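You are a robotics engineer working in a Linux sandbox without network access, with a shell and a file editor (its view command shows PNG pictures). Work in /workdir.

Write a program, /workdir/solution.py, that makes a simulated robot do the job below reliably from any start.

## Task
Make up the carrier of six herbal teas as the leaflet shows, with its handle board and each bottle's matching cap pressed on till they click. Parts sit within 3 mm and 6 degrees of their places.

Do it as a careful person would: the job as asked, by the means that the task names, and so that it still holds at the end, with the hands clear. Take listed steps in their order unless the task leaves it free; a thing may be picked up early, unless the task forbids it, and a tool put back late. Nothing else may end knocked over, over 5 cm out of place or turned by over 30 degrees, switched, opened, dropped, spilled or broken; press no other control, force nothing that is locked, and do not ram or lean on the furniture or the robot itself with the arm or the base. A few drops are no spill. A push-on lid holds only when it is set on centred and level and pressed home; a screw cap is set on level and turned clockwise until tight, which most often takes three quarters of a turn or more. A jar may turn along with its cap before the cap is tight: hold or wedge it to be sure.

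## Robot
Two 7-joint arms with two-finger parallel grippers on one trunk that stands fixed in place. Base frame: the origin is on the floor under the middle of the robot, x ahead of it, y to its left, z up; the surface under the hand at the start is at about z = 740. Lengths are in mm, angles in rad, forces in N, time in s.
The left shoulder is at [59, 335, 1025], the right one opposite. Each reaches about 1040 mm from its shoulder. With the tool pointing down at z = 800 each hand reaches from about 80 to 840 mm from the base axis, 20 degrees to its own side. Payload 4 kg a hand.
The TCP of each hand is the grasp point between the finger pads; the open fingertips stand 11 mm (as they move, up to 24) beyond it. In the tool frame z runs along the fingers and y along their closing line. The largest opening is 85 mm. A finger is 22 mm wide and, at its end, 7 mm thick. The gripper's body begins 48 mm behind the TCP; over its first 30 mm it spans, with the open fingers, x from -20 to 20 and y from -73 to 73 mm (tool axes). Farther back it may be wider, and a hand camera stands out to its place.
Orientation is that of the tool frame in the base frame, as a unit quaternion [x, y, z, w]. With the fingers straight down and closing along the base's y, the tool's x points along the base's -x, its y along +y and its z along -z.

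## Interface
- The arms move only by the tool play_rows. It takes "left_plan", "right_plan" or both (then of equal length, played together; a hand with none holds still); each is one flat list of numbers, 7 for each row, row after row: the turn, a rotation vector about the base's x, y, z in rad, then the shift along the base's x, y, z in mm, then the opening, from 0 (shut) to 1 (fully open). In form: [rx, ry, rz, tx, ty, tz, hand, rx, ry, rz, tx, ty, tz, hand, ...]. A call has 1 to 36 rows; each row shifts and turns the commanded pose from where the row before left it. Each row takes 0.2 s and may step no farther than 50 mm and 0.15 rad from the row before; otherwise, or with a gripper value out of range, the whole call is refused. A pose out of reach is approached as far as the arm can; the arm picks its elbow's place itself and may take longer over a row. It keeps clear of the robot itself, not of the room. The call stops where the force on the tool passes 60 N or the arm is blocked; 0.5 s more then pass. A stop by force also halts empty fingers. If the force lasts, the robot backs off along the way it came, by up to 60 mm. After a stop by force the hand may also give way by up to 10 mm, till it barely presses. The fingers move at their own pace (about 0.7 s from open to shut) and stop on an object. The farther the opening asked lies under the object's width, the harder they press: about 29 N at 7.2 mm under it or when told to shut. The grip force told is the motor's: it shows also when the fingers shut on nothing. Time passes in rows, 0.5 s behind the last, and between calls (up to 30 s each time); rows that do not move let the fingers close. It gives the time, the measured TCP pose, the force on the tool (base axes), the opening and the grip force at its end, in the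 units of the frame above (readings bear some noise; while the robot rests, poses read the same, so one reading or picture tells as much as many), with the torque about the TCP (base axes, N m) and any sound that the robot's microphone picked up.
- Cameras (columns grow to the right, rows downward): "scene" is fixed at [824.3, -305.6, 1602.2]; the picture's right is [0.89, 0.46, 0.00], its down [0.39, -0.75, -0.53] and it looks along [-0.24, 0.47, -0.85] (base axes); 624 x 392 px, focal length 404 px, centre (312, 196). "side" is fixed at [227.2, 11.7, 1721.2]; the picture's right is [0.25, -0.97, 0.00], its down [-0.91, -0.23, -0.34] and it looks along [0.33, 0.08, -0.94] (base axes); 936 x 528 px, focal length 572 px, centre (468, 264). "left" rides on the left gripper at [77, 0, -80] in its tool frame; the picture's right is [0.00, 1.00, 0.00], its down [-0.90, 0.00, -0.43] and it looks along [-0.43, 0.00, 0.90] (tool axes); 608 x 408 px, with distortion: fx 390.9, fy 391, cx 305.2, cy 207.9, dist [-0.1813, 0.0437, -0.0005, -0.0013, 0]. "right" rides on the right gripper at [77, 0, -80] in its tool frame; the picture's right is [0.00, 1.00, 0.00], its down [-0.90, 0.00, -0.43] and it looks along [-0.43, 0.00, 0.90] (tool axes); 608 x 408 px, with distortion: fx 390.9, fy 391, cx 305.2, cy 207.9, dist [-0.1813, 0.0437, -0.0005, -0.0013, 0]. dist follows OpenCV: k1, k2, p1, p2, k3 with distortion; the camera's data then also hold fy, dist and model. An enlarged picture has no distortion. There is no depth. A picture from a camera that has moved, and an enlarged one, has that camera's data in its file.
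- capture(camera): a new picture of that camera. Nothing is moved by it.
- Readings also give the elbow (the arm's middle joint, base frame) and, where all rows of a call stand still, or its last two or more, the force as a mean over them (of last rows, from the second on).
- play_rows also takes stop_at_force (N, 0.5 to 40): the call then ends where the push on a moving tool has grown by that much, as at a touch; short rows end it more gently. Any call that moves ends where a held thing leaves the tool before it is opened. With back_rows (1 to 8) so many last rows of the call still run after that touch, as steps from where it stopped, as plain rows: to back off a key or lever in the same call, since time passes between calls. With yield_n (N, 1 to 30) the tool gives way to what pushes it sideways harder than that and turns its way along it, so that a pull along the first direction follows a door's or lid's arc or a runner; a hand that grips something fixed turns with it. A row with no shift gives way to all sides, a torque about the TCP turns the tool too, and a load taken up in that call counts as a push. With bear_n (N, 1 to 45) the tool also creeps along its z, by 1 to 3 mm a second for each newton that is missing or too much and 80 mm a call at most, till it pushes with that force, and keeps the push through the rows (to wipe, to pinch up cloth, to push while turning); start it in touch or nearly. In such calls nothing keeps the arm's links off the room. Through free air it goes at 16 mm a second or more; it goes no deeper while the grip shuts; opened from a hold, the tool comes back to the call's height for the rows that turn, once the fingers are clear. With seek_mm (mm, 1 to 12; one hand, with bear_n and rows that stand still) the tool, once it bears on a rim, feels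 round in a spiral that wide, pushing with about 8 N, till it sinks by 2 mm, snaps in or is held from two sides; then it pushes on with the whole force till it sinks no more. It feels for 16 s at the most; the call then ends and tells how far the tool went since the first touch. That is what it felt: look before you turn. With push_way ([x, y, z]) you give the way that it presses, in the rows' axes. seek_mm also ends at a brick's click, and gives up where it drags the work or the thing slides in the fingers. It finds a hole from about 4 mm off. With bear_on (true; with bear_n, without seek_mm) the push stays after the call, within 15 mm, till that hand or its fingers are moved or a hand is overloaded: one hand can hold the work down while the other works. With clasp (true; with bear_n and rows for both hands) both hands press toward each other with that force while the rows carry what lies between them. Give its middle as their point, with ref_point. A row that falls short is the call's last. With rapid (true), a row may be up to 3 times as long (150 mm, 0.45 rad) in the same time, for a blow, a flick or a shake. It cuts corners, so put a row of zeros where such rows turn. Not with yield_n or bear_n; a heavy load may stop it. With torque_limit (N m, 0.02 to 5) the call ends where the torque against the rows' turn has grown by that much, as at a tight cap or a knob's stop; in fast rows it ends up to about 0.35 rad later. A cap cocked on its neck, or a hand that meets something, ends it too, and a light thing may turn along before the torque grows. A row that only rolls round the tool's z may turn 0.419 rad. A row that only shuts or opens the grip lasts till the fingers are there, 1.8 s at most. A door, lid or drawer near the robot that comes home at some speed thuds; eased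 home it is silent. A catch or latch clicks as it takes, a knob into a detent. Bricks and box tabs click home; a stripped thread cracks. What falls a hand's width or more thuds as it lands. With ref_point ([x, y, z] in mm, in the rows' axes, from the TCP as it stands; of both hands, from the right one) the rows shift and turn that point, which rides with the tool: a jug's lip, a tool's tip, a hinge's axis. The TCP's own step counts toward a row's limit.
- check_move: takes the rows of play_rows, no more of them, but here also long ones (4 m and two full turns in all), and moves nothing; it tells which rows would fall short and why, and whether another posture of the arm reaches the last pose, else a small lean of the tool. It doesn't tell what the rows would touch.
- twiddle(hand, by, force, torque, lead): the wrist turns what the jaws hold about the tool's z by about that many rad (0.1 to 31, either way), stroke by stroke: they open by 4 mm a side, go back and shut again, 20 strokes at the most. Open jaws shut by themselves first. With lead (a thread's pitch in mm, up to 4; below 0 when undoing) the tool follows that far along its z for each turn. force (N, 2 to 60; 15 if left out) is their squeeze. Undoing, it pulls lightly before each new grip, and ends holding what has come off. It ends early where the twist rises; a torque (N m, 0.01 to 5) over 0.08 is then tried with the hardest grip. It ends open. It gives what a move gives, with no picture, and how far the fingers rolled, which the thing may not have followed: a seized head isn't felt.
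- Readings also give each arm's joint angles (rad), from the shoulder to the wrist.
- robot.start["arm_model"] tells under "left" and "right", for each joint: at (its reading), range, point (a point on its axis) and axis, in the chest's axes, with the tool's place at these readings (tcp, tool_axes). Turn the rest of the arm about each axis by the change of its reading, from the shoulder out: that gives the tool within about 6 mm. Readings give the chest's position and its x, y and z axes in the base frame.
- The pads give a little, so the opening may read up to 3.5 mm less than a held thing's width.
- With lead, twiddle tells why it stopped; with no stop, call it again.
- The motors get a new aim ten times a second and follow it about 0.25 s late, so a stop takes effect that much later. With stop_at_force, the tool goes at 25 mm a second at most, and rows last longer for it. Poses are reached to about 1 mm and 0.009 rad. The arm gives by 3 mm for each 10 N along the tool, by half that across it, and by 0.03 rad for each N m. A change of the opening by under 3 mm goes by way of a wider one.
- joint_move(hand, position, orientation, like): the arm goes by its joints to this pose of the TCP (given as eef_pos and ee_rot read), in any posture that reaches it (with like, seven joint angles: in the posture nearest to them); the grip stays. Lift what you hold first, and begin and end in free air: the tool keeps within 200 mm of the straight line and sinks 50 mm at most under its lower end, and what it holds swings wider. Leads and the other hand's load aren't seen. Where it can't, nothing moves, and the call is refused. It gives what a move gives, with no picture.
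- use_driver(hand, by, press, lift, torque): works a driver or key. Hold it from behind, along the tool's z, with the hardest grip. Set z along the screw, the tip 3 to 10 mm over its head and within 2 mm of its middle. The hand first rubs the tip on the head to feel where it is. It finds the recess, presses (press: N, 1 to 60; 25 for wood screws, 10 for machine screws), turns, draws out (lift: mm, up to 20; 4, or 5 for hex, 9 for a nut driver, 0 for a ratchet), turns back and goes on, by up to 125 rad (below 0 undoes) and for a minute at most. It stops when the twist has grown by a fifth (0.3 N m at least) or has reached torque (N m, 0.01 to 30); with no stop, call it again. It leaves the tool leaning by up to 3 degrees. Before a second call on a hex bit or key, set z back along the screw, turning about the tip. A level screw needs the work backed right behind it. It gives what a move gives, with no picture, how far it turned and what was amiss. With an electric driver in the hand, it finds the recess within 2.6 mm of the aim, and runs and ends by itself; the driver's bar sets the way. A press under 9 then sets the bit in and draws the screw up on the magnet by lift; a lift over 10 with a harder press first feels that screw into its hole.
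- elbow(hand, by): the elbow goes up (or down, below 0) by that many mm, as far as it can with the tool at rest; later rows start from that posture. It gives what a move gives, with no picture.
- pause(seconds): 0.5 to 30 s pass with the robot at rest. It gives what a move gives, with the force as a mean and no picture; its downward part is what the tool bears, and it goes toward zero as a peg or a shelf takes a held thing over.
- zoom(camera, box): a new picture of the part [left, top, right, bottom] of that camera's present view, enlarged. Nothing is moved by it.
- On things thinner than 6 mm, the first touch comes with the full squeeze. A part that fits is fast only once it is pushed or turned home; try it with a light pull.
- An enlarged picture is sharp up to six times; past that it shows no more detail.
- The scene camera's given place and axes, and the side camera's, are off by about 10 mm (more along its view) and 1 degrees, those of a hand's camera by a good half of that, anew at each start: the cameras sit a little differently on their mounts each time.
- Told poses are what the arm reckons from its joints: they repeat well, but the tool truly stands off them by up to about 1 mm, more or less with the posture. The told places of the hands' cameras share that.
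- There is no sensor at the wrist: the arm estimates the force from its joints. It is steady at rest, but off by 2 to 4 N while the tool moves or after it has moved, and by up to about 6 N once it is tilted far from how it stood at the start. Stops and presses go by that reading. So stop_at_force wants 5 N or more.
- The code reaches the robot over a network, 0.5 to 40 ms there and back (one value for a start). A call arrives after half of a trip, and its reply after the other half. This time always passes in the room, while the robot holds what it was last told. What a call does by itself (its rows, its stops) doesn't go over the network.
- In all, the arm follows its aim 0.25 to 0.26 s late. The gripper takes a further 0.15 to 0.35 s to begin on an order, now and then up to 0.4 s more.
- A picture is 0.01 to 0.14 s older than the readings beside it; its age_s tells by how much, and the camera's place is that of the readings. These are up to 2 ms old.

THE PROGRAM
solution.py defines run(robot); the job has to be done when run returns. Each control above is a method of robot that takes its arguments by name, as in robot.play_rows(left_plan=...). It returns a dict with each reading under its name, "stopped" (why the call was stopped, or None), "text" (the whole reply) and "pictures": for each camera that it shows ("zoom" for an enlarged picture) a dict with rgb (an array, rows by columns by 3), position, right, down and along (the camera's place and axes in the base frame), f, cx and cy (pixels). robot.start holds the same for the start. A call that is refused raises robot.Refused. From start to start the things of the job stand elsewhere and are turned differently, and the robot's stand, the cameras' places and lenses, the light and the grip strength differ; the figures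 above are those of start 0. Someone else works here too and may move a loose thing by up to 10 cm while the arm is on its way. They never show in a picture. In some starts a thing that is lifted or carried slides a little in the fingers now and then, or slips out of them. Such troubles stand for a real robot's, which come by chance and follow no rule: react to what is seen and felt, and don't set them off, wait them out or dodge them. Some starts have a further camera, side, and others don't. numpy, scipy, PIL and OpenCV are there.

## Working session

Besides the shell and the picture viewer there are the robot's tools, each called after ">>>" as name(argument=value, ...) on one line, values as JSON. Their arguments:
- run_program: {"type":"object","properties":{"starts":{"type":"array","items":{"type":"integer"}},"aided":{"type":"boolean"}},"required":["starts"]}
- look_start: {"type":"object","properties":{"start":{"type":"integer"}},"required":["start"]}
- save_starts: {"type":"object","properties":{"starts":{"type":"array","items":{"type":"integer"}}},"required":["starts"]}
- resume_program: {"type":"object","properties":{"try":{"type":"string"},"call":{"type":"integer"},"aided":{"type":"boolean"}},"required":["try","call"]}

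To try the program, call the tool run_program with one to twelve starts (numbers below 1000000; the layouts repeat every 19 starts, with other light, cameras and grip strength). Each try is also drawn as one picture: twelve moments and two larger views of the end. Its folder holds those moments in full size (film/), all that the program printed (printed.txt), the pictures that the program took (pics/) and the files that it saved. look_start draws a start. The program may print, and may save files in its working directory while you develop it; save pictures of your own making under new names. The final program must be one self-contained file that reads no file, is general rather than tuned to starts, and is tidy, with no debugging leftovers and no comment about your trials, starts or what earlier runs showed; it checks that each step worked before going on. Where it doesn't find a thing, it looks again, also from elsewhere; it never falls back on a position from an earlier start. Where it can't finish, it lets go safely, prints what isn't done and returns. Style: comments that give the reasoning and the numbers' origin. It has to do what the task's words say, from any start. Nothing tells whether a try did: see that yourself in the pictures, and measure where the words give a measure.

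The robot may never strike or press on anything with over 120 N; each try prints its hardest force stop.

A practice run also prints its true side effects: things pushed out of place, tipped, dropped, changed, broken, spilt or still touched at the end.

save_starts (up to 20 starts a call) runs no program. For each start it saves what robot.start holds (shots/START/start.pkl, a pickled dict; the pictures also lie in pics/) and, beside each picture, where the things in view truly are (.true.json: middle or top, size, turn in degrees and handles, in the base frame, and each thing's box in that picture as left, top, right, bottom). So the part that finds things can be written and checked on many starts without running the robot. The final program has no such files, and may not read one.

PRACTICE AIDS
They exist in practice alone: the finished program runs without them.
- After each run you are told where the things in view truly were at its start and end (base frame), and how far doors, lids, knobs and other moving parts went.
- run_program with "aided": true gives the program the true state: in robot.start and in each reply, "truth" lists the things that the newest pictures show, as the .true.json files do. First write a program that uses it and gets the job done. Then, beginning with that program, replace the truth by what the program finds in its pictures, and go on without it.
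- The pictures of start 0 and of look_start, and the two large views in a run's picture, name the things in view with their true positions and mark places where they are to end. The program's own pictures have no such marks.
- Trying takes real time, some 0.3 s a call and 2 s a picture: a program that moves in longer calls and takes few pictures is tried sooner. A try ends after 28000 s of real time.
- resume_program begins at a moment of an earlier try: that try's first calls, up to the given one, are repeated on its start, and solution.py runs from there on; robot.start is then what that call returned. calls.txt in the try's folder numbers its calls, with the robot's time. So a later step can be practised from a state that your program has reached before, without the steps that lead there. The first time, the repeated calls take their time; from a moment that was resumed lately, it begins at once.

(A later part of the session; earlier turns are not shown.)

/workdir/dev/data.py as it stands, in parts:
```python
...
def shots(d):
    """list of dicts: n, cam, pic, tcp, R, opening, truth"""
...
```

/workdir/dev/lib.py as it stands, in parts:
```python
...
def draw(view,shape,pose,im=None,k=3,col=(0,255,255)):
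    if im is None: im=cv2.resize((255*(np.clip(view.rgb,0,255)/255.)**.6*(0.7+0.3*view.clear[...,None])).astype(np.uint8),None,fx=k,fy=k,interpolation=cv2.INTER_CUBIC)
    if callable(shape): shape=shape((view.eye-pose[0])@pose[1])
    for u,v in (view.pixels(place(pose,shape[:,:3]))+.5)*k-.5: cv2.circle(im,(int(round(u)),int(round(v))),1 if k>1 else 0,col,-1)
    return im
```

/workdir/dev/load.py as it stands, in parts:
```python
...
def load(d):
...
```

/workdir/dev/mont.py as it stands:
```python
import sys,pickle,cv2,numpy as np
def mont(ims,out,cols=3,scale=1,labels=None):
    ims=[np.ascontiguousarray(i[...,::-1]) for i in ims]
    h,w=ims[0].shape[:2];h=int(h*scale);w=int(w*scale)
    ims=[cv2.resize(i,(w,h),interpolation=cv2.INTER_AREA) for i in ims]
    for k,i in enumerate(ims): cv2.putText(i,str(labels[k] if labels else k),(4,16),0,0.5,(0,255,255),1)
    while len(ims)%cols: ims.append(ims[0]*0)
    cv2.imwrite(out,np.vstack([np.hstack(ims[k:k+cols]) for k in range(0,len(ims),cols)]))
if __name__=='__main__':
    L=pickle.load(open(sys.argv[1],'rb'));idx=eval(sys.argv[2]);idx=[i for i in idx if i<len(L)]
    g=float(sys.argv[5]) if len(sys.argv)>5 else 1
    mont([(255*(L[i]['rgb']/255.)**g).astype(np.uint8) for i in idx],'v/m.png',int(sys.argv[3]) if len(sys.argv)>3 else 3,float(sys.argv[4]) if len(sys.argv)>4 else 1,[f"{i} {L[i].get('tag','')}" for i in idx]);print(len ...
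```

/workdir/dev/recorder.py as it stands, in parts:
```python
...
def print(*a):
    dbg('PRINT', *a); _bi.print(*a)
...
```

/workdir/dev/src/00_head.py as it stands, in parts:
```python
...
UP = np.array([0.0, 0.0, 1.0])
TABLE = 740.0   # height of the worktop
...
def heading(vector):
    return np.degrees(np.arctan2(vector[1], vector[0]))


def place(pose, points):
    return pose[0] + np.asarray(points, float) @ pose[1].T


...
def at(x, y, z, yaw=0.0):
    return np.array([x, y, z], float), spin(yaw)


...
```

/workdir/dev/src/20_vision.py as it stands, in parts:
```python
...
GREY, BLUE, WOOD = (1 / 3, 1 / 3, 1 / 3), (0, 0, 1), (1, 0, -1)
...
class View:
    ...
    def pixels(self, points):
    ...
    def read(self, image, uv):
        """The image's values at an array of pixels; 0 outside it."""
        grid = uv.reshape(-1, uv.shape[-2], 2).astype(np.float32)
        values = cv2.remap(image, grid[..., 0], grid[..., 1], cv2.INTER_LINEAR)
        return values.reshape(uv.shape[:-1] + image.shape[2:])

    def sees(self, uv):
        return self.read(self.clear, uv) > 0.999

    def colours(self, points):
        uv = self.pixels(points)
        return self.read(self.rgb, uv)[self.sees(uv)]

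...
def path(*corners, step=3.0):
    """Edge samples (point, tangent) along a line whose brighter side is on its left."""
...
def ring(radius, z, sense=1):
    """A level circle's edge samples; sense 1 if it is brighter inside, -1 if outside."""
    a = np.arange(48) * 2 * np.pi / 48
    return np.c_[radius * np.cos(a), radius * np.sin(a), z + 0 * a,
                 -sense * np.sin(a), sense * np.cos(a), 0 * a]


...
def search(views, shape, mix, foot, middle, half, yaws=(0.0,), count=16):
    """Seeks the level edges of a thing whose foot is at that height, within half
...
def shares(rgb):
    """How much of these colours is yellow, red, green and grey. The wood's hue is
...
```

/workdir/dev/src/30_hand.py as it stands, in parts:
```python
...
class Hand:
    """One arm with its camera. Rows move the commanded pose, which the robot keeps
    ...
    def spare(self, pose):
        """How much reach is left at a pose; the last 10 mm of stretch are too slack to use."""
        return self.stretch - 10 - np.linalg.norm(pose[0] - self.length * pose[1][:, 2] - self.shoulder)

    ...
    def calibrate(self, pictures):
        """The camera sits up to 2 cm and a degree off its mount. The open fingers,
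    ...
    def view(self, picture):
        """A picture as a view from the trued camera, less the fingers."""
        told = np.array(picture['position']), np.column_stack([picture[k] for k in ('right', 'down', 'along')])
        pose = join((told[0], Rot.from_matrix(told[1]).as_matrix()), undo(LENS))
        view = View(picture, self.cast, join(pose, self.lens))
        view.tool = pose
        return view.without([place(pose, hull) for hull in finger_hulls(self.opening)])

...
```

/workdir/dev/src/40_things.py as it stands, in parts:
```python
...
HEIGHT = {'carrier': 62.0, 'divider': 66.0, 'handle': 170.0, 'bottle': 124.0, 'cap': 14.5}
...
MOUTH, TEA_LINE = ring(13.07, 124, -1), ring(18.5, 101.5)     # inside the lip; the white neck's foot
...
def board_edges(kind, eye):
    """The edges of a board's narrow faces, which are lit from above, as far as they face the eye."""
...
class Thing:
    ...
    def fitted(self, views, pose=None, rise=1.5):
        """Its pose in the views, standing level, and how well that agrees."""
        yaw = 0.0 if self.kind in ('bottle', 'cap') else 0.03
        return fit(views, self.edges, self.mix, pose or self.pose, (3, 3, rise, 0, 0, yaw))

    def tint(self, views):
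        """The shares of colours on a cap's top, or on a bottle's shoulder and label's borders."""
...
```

```bash
cd /workdir && cat dev/build.py dev/recorder.py dev/lib.py dev/off.py dev/load.py dev/data.py dev/pics.py dev/calls.py dev/events.py dev/dig.py dev/tr.py; ls runs; df -h . | tail -1
```

```text
import glob,sys,re
src=''.join(open(f).read() for f in sorted(glob.glob('/workdir/dev/src/*.py')))
if 'final' in sys.argv:
    src=''.join(l for l in src.splitlines(True) if not l.strip().startswith('dbg('))
else:
    src+=open('/workdir/dev/recorder.py').read()
compile(src,'solution.py','exec')
open('/workdir/solution.py','w').write(src);print(len(src.splitlines()),'lines')


# ---- development only: records every call
import cv2 as _cv, pickle as _pk, builtins as _bi, traceback as _tb
_LOG = open('log.txt', 'w')
class _Rec:
    def __init__(s, robot):
        s._r = robot; s.Refused = robot.Refused; s.start = robot.start; s.f = open('rec.pkl', 'wb'); s.n = 0; s._dump('start', {}, robot.start)
    def _dump(s, name, k, r):
        q = dict(r)
        if 'pictures' in q: q['pictures'] = {c: {a: (b if a != 'rgb' else _cv.imencode('.png', b)[1].tobytes()) for a, b in p.items()} for c, p in r['pictures'].items()}
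        _pk.dump((s.n, name, k, q), s.f); s.f.flush()
    def __getattr__(s, name):
        def call(**k):
            s.n += 1
            try: r = getattr(s._r, name)(**k)
            except s.Refused as e:
                s._dump(name, k, {'refused': str(e)}); raise
            s._dump(name, k, r); return r
        return call
_run = run
_REC = None
def dbg(*a): _bi.print(f'[{_REC.n if _REC else 0}]', *a, file=_LOG, flush=True)
def print(*a):
    dbg('PRINT', *a); _bi.print(*a)
def run(robot):
    global _REC
    np.set_printoptions(precision=2, suppress=True, linewidth=200)
    _REC = _Rec(robot)
    try: _run(_REC)
    except Exception:
        dbg(_tb.format_exc()); raise
import glob,sys
for _f in sorted(glob.glob('/workdir/dev/src/*.py')): exec(compile(open(_f).read(),_f,'exec'),globals())
sys.path.insert(0,'/workdir/dev')
from data import shots,load
from mont import mont
import pickle,time
np.set_printoptions(precision=2,suppress=True,linewidth=200,sign=' ')
def dbg(*a): pass
def draw(view,shape,pose,im=None,k=3,col=(0,255,255)):
    if im is None: im=cv2.resize((255*(np.clip(view.rgb,0,255)/255.)**.6*(0.7+0.3*view.clear[...,None])).astype(np.uint8),None,fx=k,fy=k,interpolation=cv2.INTER_CUBIC)
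    if callable(shape): shape=shape((view.eye-pose[0])@pose[1])
    for u,v in (view.pixels(place(pose,shape[:,:3]))+.5)*k-.5: cv2.circle(im,(int(round(u)),int(round(v))),1 if k>1 else 0,col,-1)
    return im
from lib import *
class Fake:
    def __init__(s,start): s.start=start
def views(d):
    S=shots(d);start=load(d)[0][3];out={}
    for cam,ns in(('left',(0,11,13,15,17,21)),('right',(0,2,4,6))):
        V=[s for s in S if s['cam']==cam];h=Hand(Fake(start),cam)
        h.calibrate([s['pic'] for s in V if s['n'] in ns])
        for s in V:
            h.opening=s['w'];out[s['n'] or cam]=h.view(s['pic'])
    return out,S[0]['truth']
import pickle,cv2,glob,numpy as np
def load(d):
    out=[];f=open(d+'/rec.pkl','rb')
    while True:
        try: n,name,k,r=pickle.load(f)
        except Exception: break
        for c,p in r.get('pictures',{}).items(): p['rgb']=cv2.imdecode(np.frombuffer(p['rgb'],np.uint8),1)
        out.append((n,name,k,r))
    return out
import sys,glob,pickle,numpy as np,cv2
sys.path.insert(0,'/workdir/dev')
from load import load
from scipy.spatial.transform import Rotation as Rot
def shots(d):
    """list of dicts: n, cam, pic, tcp, R, opening, truth"""
    out=[];last={}
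    for n,name,k,r in load(d):
        if 'left_eef_pos' in r: last=r
        for c,p in r.get('pictures',{}).items():
            cam=k.get('camera',c)
            e=dict(n=n,cam=cam,pic=p,truth=r.get('truth'),zoom=c=='zoom')
            if cam in('left','right'):
                e.update(tcp=np.array(last[cam+'_eef_pos']),R=Rot.from_quat(last[cam+'_ee_rot']).as_matrix(),w=last[cam+'_opening'])
            out.append(e)
    return out
from lib import *
S={s['n'] or s['cam']:s for s in shots(sys.argv[1])};ns=[n for n in eval(sys.argv[2]) if n in S]
mont([(255*(S[n]['pic']['rgb']/255.)**.7).astype(np.uint8) for n in ns],'v/m.png',int(sys.argv[3]) if len(sys.argv)>3 else 3,float(sys.argv[4]) if len(sys.argv)>4 else 1,ns)
from lib import *
L=load(sys.argv[1]);a,b=int(sys.argv[2]),int(sys.argv[3])
for n,name,k,r in L:
    if not a<=n<=b: continue
    if 'refused' in r: print(n,name,'REFUSED',r['refused'][:200]);continue
    side=[s for s in('left','right') if s+'_plan' in k or k.get('hand')==s]
    if not side: print(n,name,k.get('camera',''));continue
    s=side[0];R=Rot.from_quat(r[s+'_ee_rot']).as_matrix()
    ex=[l for l in r['text'].splitlines() if l.startswith('heard')]
    print(n,s[0],len(k.get(s+'_plan',[]))//7,'t%.0f'%r['time'],np.round(r[s+'_eef_pos']).astype(int),'yaw%.0f tilt%.0f'%((heading(-R[:,1])+90)%360-180,np.degrees(np.arccos(-R[2,2]))),'w%.1f'%r[s+'_opening'],'F',np.round(r[s+'_force']).astype(int),'elb',np.round(r[s+'_elbow']).astype(int),'q',np.round(r[s+'_joint angles'],1) if len(sys.argv)>4 else '',(r['stopped'] or '')[:70],*ex)
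from lib import *
def key(t): return t['name']
for d in sys.argv[1:]:
    print('==',d);L=load(d);last=None;ref={};known=[];held={'left':None,'right':None}
    for n,name,k,r in L:
        if 'left_eef_pos' in r:
            last=r
            h=[l for l in r.get('text','').splitlines() if l.startswith('heard') and 'thud' in l]
            if h: print('  ',n,'t%.0f'%r['time'],h,(r['stopped'] or '')[:60])
        if name not in('capture','start') or not r.get('truth'): continue
        tops={s:(np.array(last[s+'_eef_pos']),Rot.from_quat(last[s+'_ee_rot']).as_matrix(),last[s+'_opening'],last[s+'_grasp_force']) for s in held}
        for s,(p,R,w,f) in tops.items():
            if f<8 or w<2: ref.pop(s,None);continue
            C=[(np.linalg.norm(np.array([*t['centre'][:2],t['foot_top_z'][1]])-p),i) for i,t in enumerate(r['truth']) if any(x in t['name'] for x in('tea','cap','divider','handle'))]
            if not C or min(C)[0]>45: continue
            t=r['truth'][min(C)[1]];o=(np.array(t['centre'])-p)@R
            if s not in ref: ref[s]=(o,R,o,t['name'])
            elif np.linalg.norm(o-ref[s][2])>2.4 and t['name']==ref[s][3]:
                print('  ',n,'t%.0f'%last['time'],'in hand',t['name'],'shift (grip-time world)',np.round(ref[s][1]@(o-ref[s][0]),1),'tilt',t['tilt'],'w',w);ref[s]=(ref[s][0],ref[s][1],o,t['name'])
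        for t in r['truth']:
            c=np.array(t['centre'])
            if c[2]>812 and 'handle' not in t['name'] or c[2]>831: continue
            same=[q for q in known if q[0]==t['name']]
            if any(np.linalg.norm(q[1]-c)<4 for q in same): continue
            if n>0 and not (('tea' in t['name'] and abs(c[2]-810)<2) or ('divider' in t['name'] and abs(c[2]-781)<2 and t['tilt']<3)) and (len(same)>=(2 if any(x in t['name'] for x in('tea','bottle cap','divider')) else 1)):
                print('  ',n,'t%.0f'%last['time'],'new place',t['name'],c,'yaw',t['yaw'],'tilt',t['tilt'],'L',np.round(tops['left'][0]))
            known.append((t['name'],c))
import sys,re,glob
for d in sys.argv[1:]:
    print('==',d);last=''
    for l in open(d+'/log.txt'):
        l=l.strip();w=l.split()
        if len(w)<2: continue
        k=w[1];show=False
        if k=='take': last=l
        if k=='PRINT' or 'SLIDE' in l or k.isupper() or not l.startswith('['): show=True
        if k in('lowered','pressed') and (float(w[2])>3 or float(w[2])<-2.5): show=True
        if k=='pressed': show=True
        if k in('carrier','settle','mouth','placed') and float(w[-1])<0.6: show=True
        if k=='elbow' and 'e' in sys.argv[0][-1:]: show=True
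        if show:
            if last: print('  ',re.sub(' +',' ',last)[:110]);last=''
            print('    ',re.sub(' +',' ',l)[:120])
from lib import *
d,name,a,b=sys.argv[1],sys.argv[2],int(sys.argv[3]),int(sys.argv[4])
prev=None
for s in shots(d):
    if a<=s['n']<=b and s['truth']:
        o=[(np.round(t['centre']).astype(int).tolist(),t['yaw'],t.get('tilt'),t.get('foot_top_z')) for t in s['truth'] if name in t['name']]
        if o: print(s['n'],s['cam'],np.round(s.get('tcp',0),1),o)
002_start0
003_start0
004_start0
005_start1
005_start2
005_start3
005_start4
005_start5
005_start6
005_start7
005_start8
006_start8
007_start22
007_start23
007_start24
007_start25
007_start27
007_start28
007_start29
007_start30
007_start33
007_start35
007_start36
007_start37
008_start22
008_start23
008_start25
008_start27
008_start28
008_start29
008_start30
008_start33
008_start35
008_start36
009_start0
009_start1
009_start4
010_start1
010_start10
010_start11
010_start2
010_start23
010_start27
010_start3
010_start5
010_start6
010_start7
010_start8
010_start9
/dev/vda        252G  3.0G   79G   4% /
```

```bash
cd /workdir && python dev/pics.py runs/010_start10 "[n for n in range(0,30)]" 3 0.7 && cat runs/010_start10/log.txt | head -30
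```

```text
[4] calib right 0.9965986394557823 [ 0.49  1.16 -4.05] [0.97 1.   1.03]
[8] calib left 0.9746192893401016 [-3.73  2.76 -1.91] [1.   1.   0.99]
[12] elbow [ 233.1  272.1 1404.2] [ 230.9  310.9 1409. ] [0.143, 0.419, 0.159, 1.424, -0.077, 0.873, 0.023] [-0.08  0.26  0.2 ]
[21] carrier? [698.05 109.85 741.84] 0.9416255051638976
[21] carrier? [698.9   81.92 741.7 ] 0.5527093596059113
[21] green cap? [ 801.17 -304.58  739.35] 0.91 0.54 tint 1.00 even 0.68 around 1.00
[21] divider? [749.49 -33.59 746.07] 0.7443174719810486 0.9230769230769231
[21] divider? [749.33 -73.61 746.09] 0.7429783344268799 0.96875
[21] survey [698.05 109.85 741.84] 1.6802129921897906 [('green bottle', [439.0, 335.0, 742.0]), ('green bottle', [539.0, 196.0, 742.0]), ('yellow bottle', [453.0, 232.0, 742.0]), ('yellow bottle', [741.0, 386.0, 743.0]), ('red bottle', [615.0, 368.0, 742.0]), ('red bottle', [738.0, 277.0, 742.0]), ('yellow cap', [525.0, -154.0, 742.0]), ('yellow cap', [597.0, -39.0, 742.0]), ('red cap', [514.0, 32.0, 742.0]), ('red cap', [593.0, 19.0, 741.0]), ('green cap', [526.0, -42.0, 741.0]), ('green cap', [696.0, -165.0, 741.0]), ('divider', [749.0, -34.0, 746.0]), ('divider', [749.0, -74.0, 746.0])]
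[29] elbow [ 266.1  124.1 1327.9] [ 280.   147.9 1333.9] [0.712, 0.744, 0.202, 0.932, 0.197, 1.014, -0.661] [ 0.21 -0.46  0.15]
[34] carrier? [698.05 109.85 741.64] 0.9125600961538461
[34] carrier? [698.85  84.17 740.88] 0.5076190476190476
[34] green cap? [ 800.98 -304.46  739.89] 0.90 0.55 tint 1.00 even 0.67 around 1.00
[34] divider? [749.19 -33.53 745.71] 0.7452424764633179 0.9437229437229437
[34] divider? [749.34 -73.52 745.85] 0.7340568900108337 0.9706546275395034
[34] survey [698.05 109.85 741.64] 1.659011085496312 [('green bottle', [439.0, 335.0, 742.0]), ('green bottle', [539.0, 196.0, 742.0]), ('yellow bottle', [453.0, 232.0, 742.0]), ('red bottle', [616.0, 368.0, 742.0]), ('yellow bottle', [741.0, 387.0, 742.0]), ('red bottle', [738.0, 277.0, 742.0]), ('yellow cap', [597.0, -39.0, 742.0]), ('yellow cap', [525.0, -154.0, 742.0]), ('red cap', [514.0, 32.0, 742.0]), ('red cap', [593.0, 19.0, 741.0]), ('green cap', [526.0, -42.0, 741.0]), ('green cap', [696.0, -165.0, 739.0]), ('divider', [749.0, -34.0, 746.0]), ('divider', [749.0, -74.0, 746.0])]
[34] dot ['1.00/0.00', '1.00/0.00', '0.00/0.00', '0.08/0.92', '0.00/0.00', '0.00/0.00']
[34] take divider [749.34 -73.52 745.85] cost 5.6 yaw 0 put 2 (20, 0)
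[35] PRINT Setback: the arm fell short
[37] PRINT Setback: the arm fell short
[37] PRINT Not done: step 0
[37] take divider [749.34 -73.52 745.85] cost 5.6 yaw 0 put 2 (20, 0)
[39] bottle? [796.05 -51.63 739.62] 0.56 0.44 {'yellow': 0.04, 'red': 0.0, 'green': 0.0, 'wood': 1.0, 'grey': 0.0}
[39] spot divider [749.12 -73.84 744.8 ] [-0.22 -0.33 -1.06]
[40] PRINT Setback: a move was stopped: stopped in row 3 (left hand): the arm was blocked (hand
[56] carrier? [698.07 110.09 740.86] 0.9618181818181818
[56] carrier? [698.94  81.72 740.44] 0.5708812260536399
[56] green cap? [ 801.01 -304.67  739.4 ] 0.90 0.56 tint 1.00 even 0.64 around 1.00
[56] divider? [749.46 -33.61 744.75] 0.7593231201171875 0.953125
[56] divider? [749.46 -73.58 744.97] 0.7533194422721863 0.9947916666666666
```

View /workdir/start0/pics/000_scene.png

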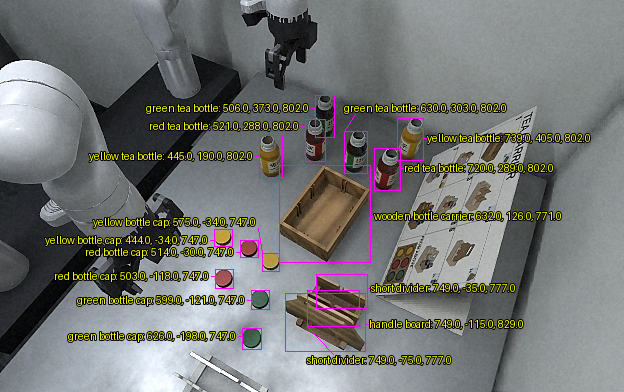

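View /workdir/v/m.png

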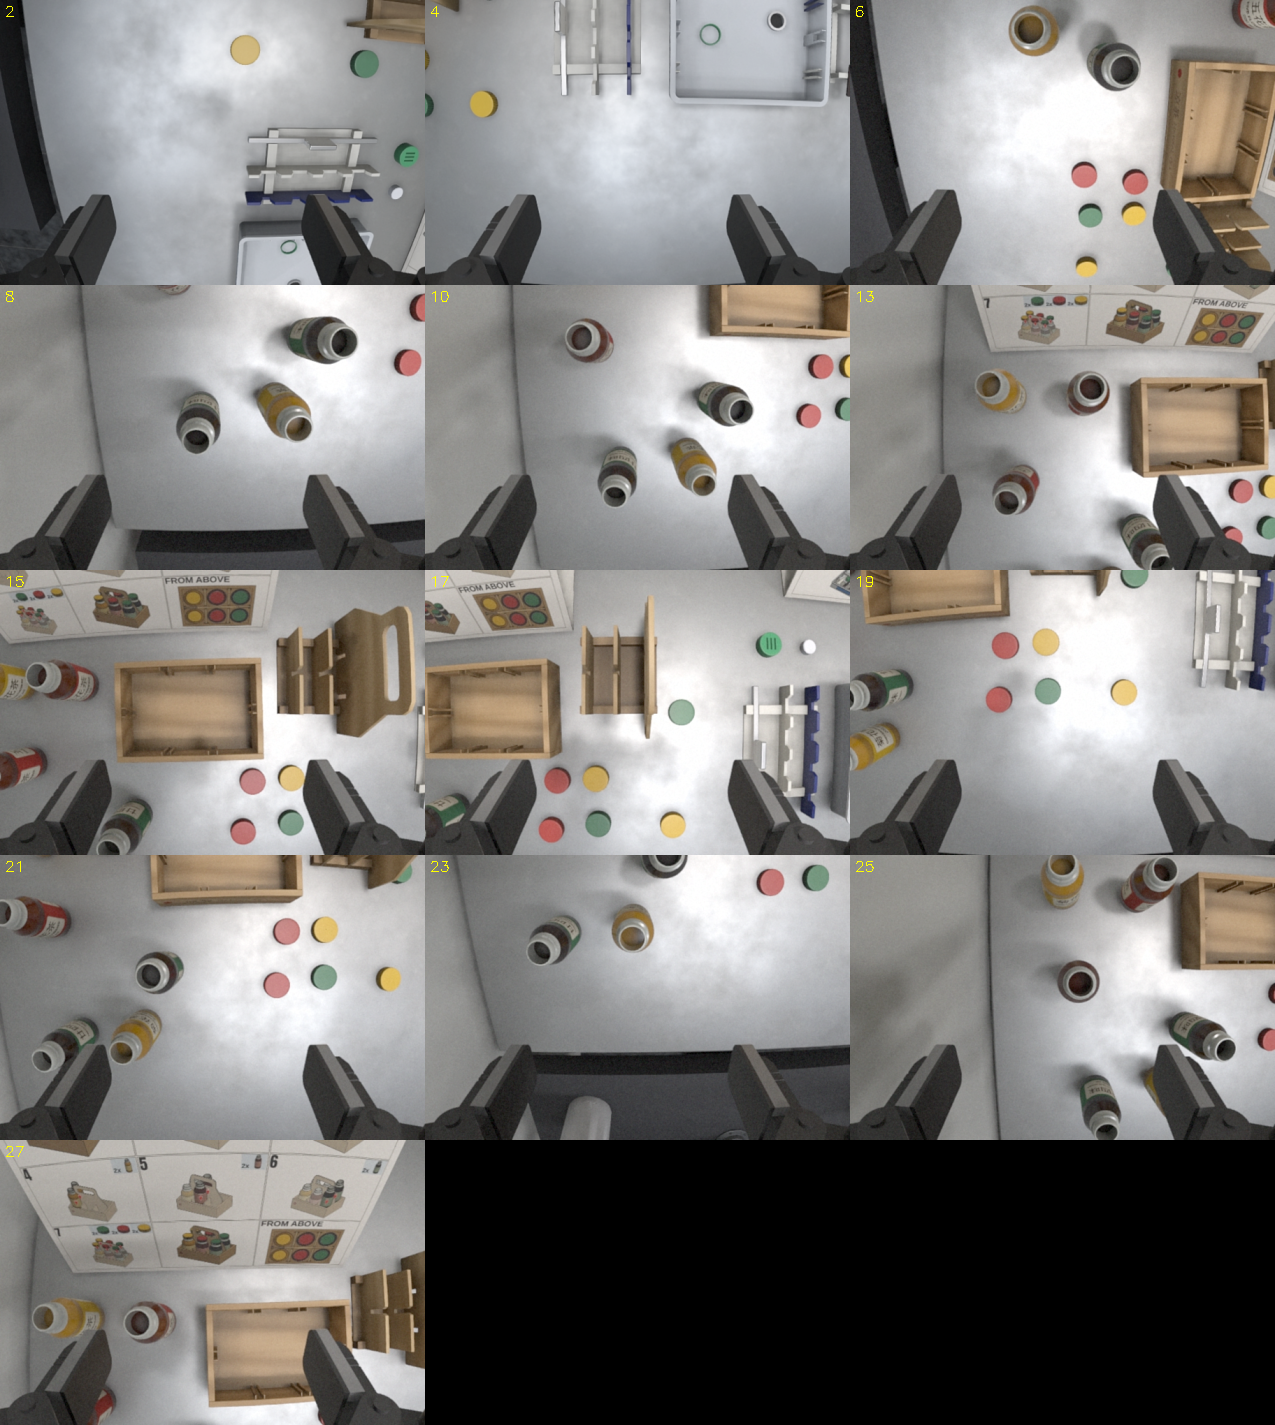

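```bash
cd /workdir && cat > dev/off.py <<'EOF'
from lib import *
class Fake:
    def __init__(s,start): s.start=start
def views(d,only=None):
    """all hand-camera views of a run by call number, with .truth/.w/.cam attached"""
    S=shots(d);start=load(d)[0][3];out={}
    for cam in('left','right'):
        V=[s for s in S if s['cam']==cam and not s['zoom']];h=Hand(Fake(start),cam)
        h.calibrate([s['pic'] for s in V[:3]])
        for s in V:
            if only and s['n'] not in only: continue
            h.opening=s['w'];v=h.view(s['pic']);v.truth,v.w,v.cam=s['truth'],s['w'],cam;out[s['n'] or cam]=v
    return out,S[0]['truth']
EOF
cat > /tmp/a.py <<'EOF'
import sys;sys.path.insert(0,'/workdir/dev')
from off import *
V,T=views('runs/010_start10',[0,6,8,10,13,15,17,19,21])
vs=[v for k,v in V.items() if v.cam=='left']
kind='handle'
top = board_edges(kind, 999 * UP);top = top[top[:, 2] == HEIGHT[kind]]
for score, pose in search(vs, top, WOOD, TABLE + 4, (720,-80),150, np.arange(-45, 46, 2.0), 8):
    b=Thing(kind,pose);print(score,pose[0],heading(pose[1][:,0]),b.fitted(vs)[1])
b=Thing(kind,at(749,-114,745));p,a=b.fitted(vs);print(p[0],a)
ims=[draw(V[n],b.edges,p,k=2) for n in (15,17)]
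cv2.imwrite('v/m.png',np.vstack(ims)[:,400:,::-1])
EOF
python /tmp/a.py
```

```text
0.8372345566749573 [ 751.5 -114.5  744. ] 1.0 0.688622754491018
0.7135624885559082 [ 727.5 -113.   744. ] -1.0 0.22371967654986524
0.6449984312057495 [ 775.5 -113.   744. ] 1.0 0.30141843971631205
0.6089380383491516 [733.5 -83.  744. ] -1.0 0.1452513966480447
0.5521254539489746 [ 702. -113.  744.] -3.0000000000000004 0.11196911196911197
0.4631325304508209 [ 801. -113.  744.] 3.0000000000000004 0.25833333333333336
0.4527303874492645 [759. -83. 744.] -1.0 0.1650485436893204
0.4215516448020935 [697.5 -20.  744. ] 1.0 0.12753036437246965
[ 750.11 -113.42  746.  ] 0.6826347305389222
```

```bash
cd /workdir
cat > /tmp/a.py <<'EOF'
import sys;sys.path.insert(0,'/workdir/dev')
from off import *
L=load('runs/010_start10');s=L[0][3]
for side in('left','right'):
    m=s['arm_model'][side];print(side,np.round(m['range'],2).tolist());print(np.round(m['at'],2),np.round(m['point']).tolist(),np.round(m['axis'],2).tolist())
rows=[]
for d in sorted(glob.glob('runs/010_*')):
    f=open(d+'/rec.pkl','rb');H=None
    while True:
        try: n,name,k,r=pickle.load(f)
        except Exception: break
        if name=='start': H={s:Hand(Fake(r),s) for s in('left','right')};continue
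        if name=='play_rows' and 'refused' not in r:
            s='left' if 'left_plan' in k else 'right';h=H[s];h.read(r)
            sp=h.spare(h.pose)+10
            sh=[l for l in r['text'].splitlines() if 'short' in l or 'reach' in l]
            if sp<24 or sh: rows.append((sp,h.joints[3],d[9:],n,sh[:1]))
rows.sort(key=lambda r:r[0])
for r in rows[:14]+[r for r in rows[14:] if r[4]][:10]: print('%.1f q4 %.2f'%r[:2],*r[2:])
print(len(rows))
EOF
python /tmp/a.py; python dev/calls.py runs/010_start10 34 40 q
```

```text
left [[-3.05, 3.05], [-2.2, 2.2], [-3.05, 3.05], [0.03, 2.53], [-3.05, 3.05], [-2.04, 2.04], [-3.05, 3.05]]
[ 0.79  0.43  1.25  1.55 -0.41  1.45 -2.66] [[60.0, 330.0, -128.0], [64.0, 334.0, 0.0], [130.0, 276.0, 191.0], [194.0, 208.0, 380.0], [380.0, 298.0, 353.0], [474.0, 346.0, 341.0], [474.0, 346.0, 173.0]] [[0.0, 0.0, -1.0], [0.71, 0.7, 0.0], [0.29, -0.3, 0.91], [-0.38, 0.84, 0.4], [0.88, 0.46, -0.12], [-0.46, 0.89, -0.0], [0.0, -0.0, -1.0]]
right [[-3.05, 3.05], [-2.2, 2.2], [-3.05, 3.05], [0.03, 2.53], [-3.05, 3.05], [-2.04, 2.04], [-3.05, 3.05]]
[ 0.33  0.38 -0.33  1.33  0.12  1.45  2.49] [[60.0, -330.0, -128.0], [62.0, -335.0, 0.0], [137.0, -316.0, 196.0], [206.0, -286.0, 392.0], [367.0, -155.0, 368.0], [451.0, -91.0, 355.0], [451.0, -91.0, 187.0]] [[0.0, 0.0, 1.0], [-0.32, 0.95, 0.0], [-0.35, -0.12, -0.93], [-0.59, 0.8, 0.12], [-0.79, -0.6, 0.12], [-0.61, 0.8, 0.0], [0.0, 0.0, 1.0]]
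8.4 q4 0.36 start11 169 []
9.2 q4 0.39 start23 276 []
9.2 q4 0.41 start7 313 []
9.4 q4 0.31 start10 37 []
9.7 q4 0.38 start23 172 []
9.7 q4 0.30 start10 110 []
10.0 q4 0.38 start23 170 []
10.0 q4 0.28 start3 103 []
10.1 q4 0.36 start1 74 []
10.4 q4 0.39 start11 167 []
10.4 q4 0.33 start10 69 []
10.4 q4 0.42 start7 315 []
10.4 q4 0.35 start11 73 []
10.4 q4 0.35 start7 74 []
130
34 capture left
35 l 9 t64 [746 -75 899] yaw-0 tilt20 w24.4 F [-3  0  4] elb [  381   106  1180] q [ 0.6  1.2  0.1  0.4  0.1  1.3 -0.6] 
36 l 2 t66 [746 -75 899] yaw-0 tilt20 w39.2 F [-1  3 -1] elb [  380   107  1181] q [ 0.6  1.2  0.1  0.4  0.1  1.3 -0.6] 
37 l 1 t67 [745 -75 902] yaw-0 tilt20 w39.2 F [-1  2  0] elb [  381   104  1176] q [ 0.6  1.2  0.1  0.3  0.1  1.3 -0.6] 
38 l 2 t68 [745 -74 907] yaw-0 tilt21 w24.1 F [ 0  1  0] elb [  376   108  1192] q [ 0.6  1.2  0.1  0.4  0.1  1.3 -0.6] 
39 capture left
40 l 3 t70 [748 -90 896] yaw-1 tilt22 w24.1 F [-2  1  1] elb [  375   117  1205] q [ 0.6  1.1  0.1  0.5  0.   1.1 -0.6] stopped in row 3 (left hand): the arm was blocked (hand on something o
```

```bash
cd /workdir && cat > /tmp/a.py <<'EOF'
import sys,re;sys.path.insert(0,'/workdir/dev')
from off import *
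out=[]
for d in sorted(glob.glob('runs/010_*')):
    log=open(d+'/log.txt').read()
    ns={}
    for m in re.finditer(r'\[(\d+)\] take .*?\[\s*([-\d.]+)\s+([-\d.]+)',log): ns[int(m[1])]=(float(m[2]),float(m[3]))
    L=[s['n'] for s in shots(d)]
    pick={min([n for n in L if n>k],default=-1):v for k,v in ns.items()}
    V,_=views(d,list(pick))
    for n,v in V.items():
        for score,pose in search([v],MOUTH,BLUE,TABLE,pick[n],140,count=12):
            b=Thing('bottle',pose);b.pose,a=b.fitted([v])
            if a<0.45: continue
            t=b.tint([v]);tr=[x for x in v.truth if 'tea' in x['name'] and np.linalg.norm(np.array(x['centre'][:2])-b.pose[0][:2])<8]
            seen=v.sees(v.pixels(place(b.pose,MOUTH[:,:3]))).mean()
            neck=v.colours(place(b.pose,ring(14.5,124)[:,:3]));ng=shares(neck)['grey']
            out.append((bool(tr),a,score,seen,t['grey'],t['wood'],ng,d[9:],n,tr[0]['name'][:3] if tr else '',b.pose[0].round().tolist()))
pickle.dump(out,open('/tmp/b.pkl','wb'))
T=sorted([o for o in out if o[0]],key=lambda o:o[1]);F=sorted([o for o in out if not o[0]],key=lambda o:-o[1])
print(len(T),len(F))
for o in T[:8]+sorted(T,key=lambda o:-o[4])[:4]+sorted(T,key=lambda o:o[6])[:4]+F[:12]: print(o[0],'a%.2f s%.2f seen%.2f grey%.2f wood%.2f lipgrey%.2f'%o[1:7],*o[7:])
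EOF
python /tmp/a.py
```

```text
128 61
True a0.59 s0.90 seen1.00 grey0.00 wood0.81 lipgrey0.94 start7 124 yel [718.0, 189.0, 744.0]
True a0.59 s0.90 seen1.00 grey0.00 wood0.68 lipgrey1.00 start5 228 yel [587.0, 176.0, 745.0]
True a0.60 s0.91 seen1.00 grey0.33 wood0.09 lipgrey1.00 start5 304 gre [566.0, 64.0, 743.0]
True a0.62 s0.79 seen0.71 grey0.00 wood0.95 lipgrey1.00 start23 125 yel [647.0, 182.0, 742.0]
True a0.62 s0.91 seen1.00 grey0.63 wood0.24 lipgrey1.00 start10 274 gre [672.0, 51.0, 741.0]
True a0.62 s0.88 seen1.00 grey0.55 wood0.17 lipgrey1.00 start9 225 gre [672.0, 59.0, 742.0]
True a0.62 s0.91 seen1.00 grey0.00 wood0.70 lipgrey1.00 start5 228 yel [649.0, 166.0, 744.0]
True a0.63 s0.86 seen1.00 grey0.64 wood0.21 lipgrey1.00 start9 263 gre [614.0, 74.0, 744.0]
True a0.68 s0.84 seen0.79 grey0.97 wood0.00 lipgrey1.00 start5 266 gre [569.0, 63.0, 742.0]
True a1.00 s0.93 seen1.00 grey0.95 wood0.00 lipgrey1.00 start7 198 gre [450.0, 358.0, 741.0]
True a1.00 s0.93 seen1.00 grey0.95 wood0.00 lipgrey1.00 start7 214 gre [450.0, 358.0, 741.0]
True a1.00 s0.90 seen1.00 grey0.88 wood0.00 lipgrey1.00 start11 160 gre [632.0, 283.0, 740.0]
True a1.00 s0.55 seen0.54 grey0.25 wood0.25 lipgrey0.73 start8 140 gre [707.0, 297.0, 739.0]
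True a1.00 s0.89 seen1.00 grey0.00 wood0.78 lipgrey0.81 start11 122 yel [700.0, 172.0, 745.0]
True a0.65 s0.88 seen1.00 grey0.00 wood0.92 lipgrey0.85 start1 124 yel [720.0, 167.0, 743.0]
True a1.00 s0.91 seen1.00 grey0.00 wood0.71 lipgrey0.88 start8 140 yel [649.0, 184.0, 746.0]
False a0.86 s0.94 seen1.00 grey1.00 wood0.00 lipgrey1.00 start8 326  [501.0, -56.0, 735.0]
False a0.79 s0.56 seen0.48 grey1.00 wood0.00 lipgrey1.00 start10 274  [563.0, -18.0, 740.0]
False a0.62 s0.91 seen1.00 grey0.00 wood0.00 lipgrey1.00 start8 235  [492.0, -60.0, 740.0]
False a0.59 s0.58 seen0.71 grey0.15 wood0.85 lipgrey0.91 start27 54  [704.0, -72.0, 739.0]
False a0.58 s0.91 seen1.00 grey0.00 wood0.00 lipgrey1.00 start8 259  [489.0, -61.0, 739.0]
False a0.58 s0.94 seen1.00 grey1.00 wood0.00 lipgrey1.00 start8 282  [450.0, 21.0, 740.0]
False a0.57 s0.90 seen1.00 grey1.00 wood0.00 lipgrey1.00 start1 295  [676.0, -159.0, 738.0]
False a0.56 s0.64 seen0.54 grey1.00 wood0.00 lipgrey1.00 start5 304  [563.0, -32.0, 740.0]
False a0.55 s0.94 seen1.00 grey1.00 wood0.00 lipgrey1.00 start8 259  [446.0, -71.0, 740.0]
False a0.55 s0.90 seen0.88 grey0.95 wood0.03 lipgrey1.00 start10 236  [572.0, -19.0, 739.0]
False a0.54 s0.95 seen0.85 grey1.00 wood0.00 lipgrey1.00 start23 220  [563.0, 4.0, 740.0]
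False a0.54 s0.90 seen1.00 grey0.00 wood0.00 lipgrey1.00 start9 206  [515.0, -167.0, 740.0]
```

```bash
cd /workdir && python - <<'EOF'
import re,glob,numpy as np,collections
S=collections.defaultdict(list)
for d in sorted(glob.glob('runs/010_*')):
    nb=0
    for l in open(d+'/log.txt'):
        m=re.match(r'\[(\d+)\] (placed|settle) (?:\w+ )?(\w+) \[(.*)\] ([\d.]+)',l)
        if m: S[m[2],m[3]].append([float(x) for x in m[4].split()]+[float(m[5])]); nb+=m[2]=='placed'
        m=re.match(r'\[(\d+)\] carrier \[.*\] \S+ \[(.*)\] ([\d.]+)',l)
        if m: S['carrier',min(nb,9)//3].append([float(x) for x in m[2].split()]+[float(m[3])])
        m=re.match(r'\[(\d+)\] mouth \[.*\] \[(.*)\] ([\d.]+)',l)
        if m: S['mouth',''].append([float(x) for x in m[2].split()]+[float(m[3])])
np.set_printoptions(precision=2,suppress=True)
for k,v in sorted(S.items(),key=str):
    v=np.array(v);print(k,len(v),'sd',v[:,:3].std(0),'max',np.abs(v[:,:3]).max(0),'agree',np.percentile(v[:,3],[0,5,50]))
EOF
cat runs/010_start5/printed.txt | tail -5; ls runs/010_start5
```

```text
('carrier', 0) 92 sd [0.63 0.88 0.55] max [2.66 6.43 2.37] agree [0.04 0.83 0.94]
('carrier', 1) 57 sd [0.64 0.48 0.67] max [2.25 1.93 1.91] agree [0.74 0.77 0.94]
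('carrier', 2) 49 sd [0.56 0.4  0.7 ] max [1.91 1.14 1.45] agree [0.59 0.67 0.92]
('carrier', 3) 52 sd [0.51 0.42 0.45] max [1.33 1.28 1.04] agree [0.08 0.56 0.92]
('mouth', '') 53 sd [0.63 0.59 0.63] max [2.08 2.   1.9 ] agree [0.21 0.89 1.  ]
('placed', 'bottle') 53 sd [0.49 0.44 0.56] max [1.02 1.12 1.65] agree [0.66 0.76 0.97]
('placed', 'cap') 51 sd [0.39 0.32 0.8 ] max [1.16 0.93 2.17] agree [0.81 0.92 1.  ]
('placed', 'divider') 21 sd [0.74 0.37 1.03] max [1.98 0.78 2.7 ] agree [0.76 0.78 0.82]
('placed', 'handle') 7 sd [0.63 2.02 0.37] max [1.64 5.58 0.6 ] agree [0.52 0.58 0.71]
('settle', 'bottle') 106 sd [0.29 0.29 0.41] max [0.95 1.25 1.21] agree [0.87 0.93 1.  ]
('settle', 'cap') 109 sd [0.84 0.91 0.43] max [4.76 6.56 1.65] agree [0.   0.95 1.  ]
('settle', 'divider') 44 sd [0.47 0.35 0.3 ] max [1.5  0.86 1.19] agree [0.68 0.72 0.85]
('settle', 'handle') 22 sd [0.67 0.39 0.11] max [1.47 0.92 0.3 ] agree [0.55 0.65 0.86]
Setback: a move was stopped: stopped in row 8 (right hand): the held thing left the 
Setback: no handle was found
Setback: no handle was found
Not done: step 2
Done
calls.txt
film
film.png
log.txt
pics
printed.txt
rec.pkl
solution.py
```

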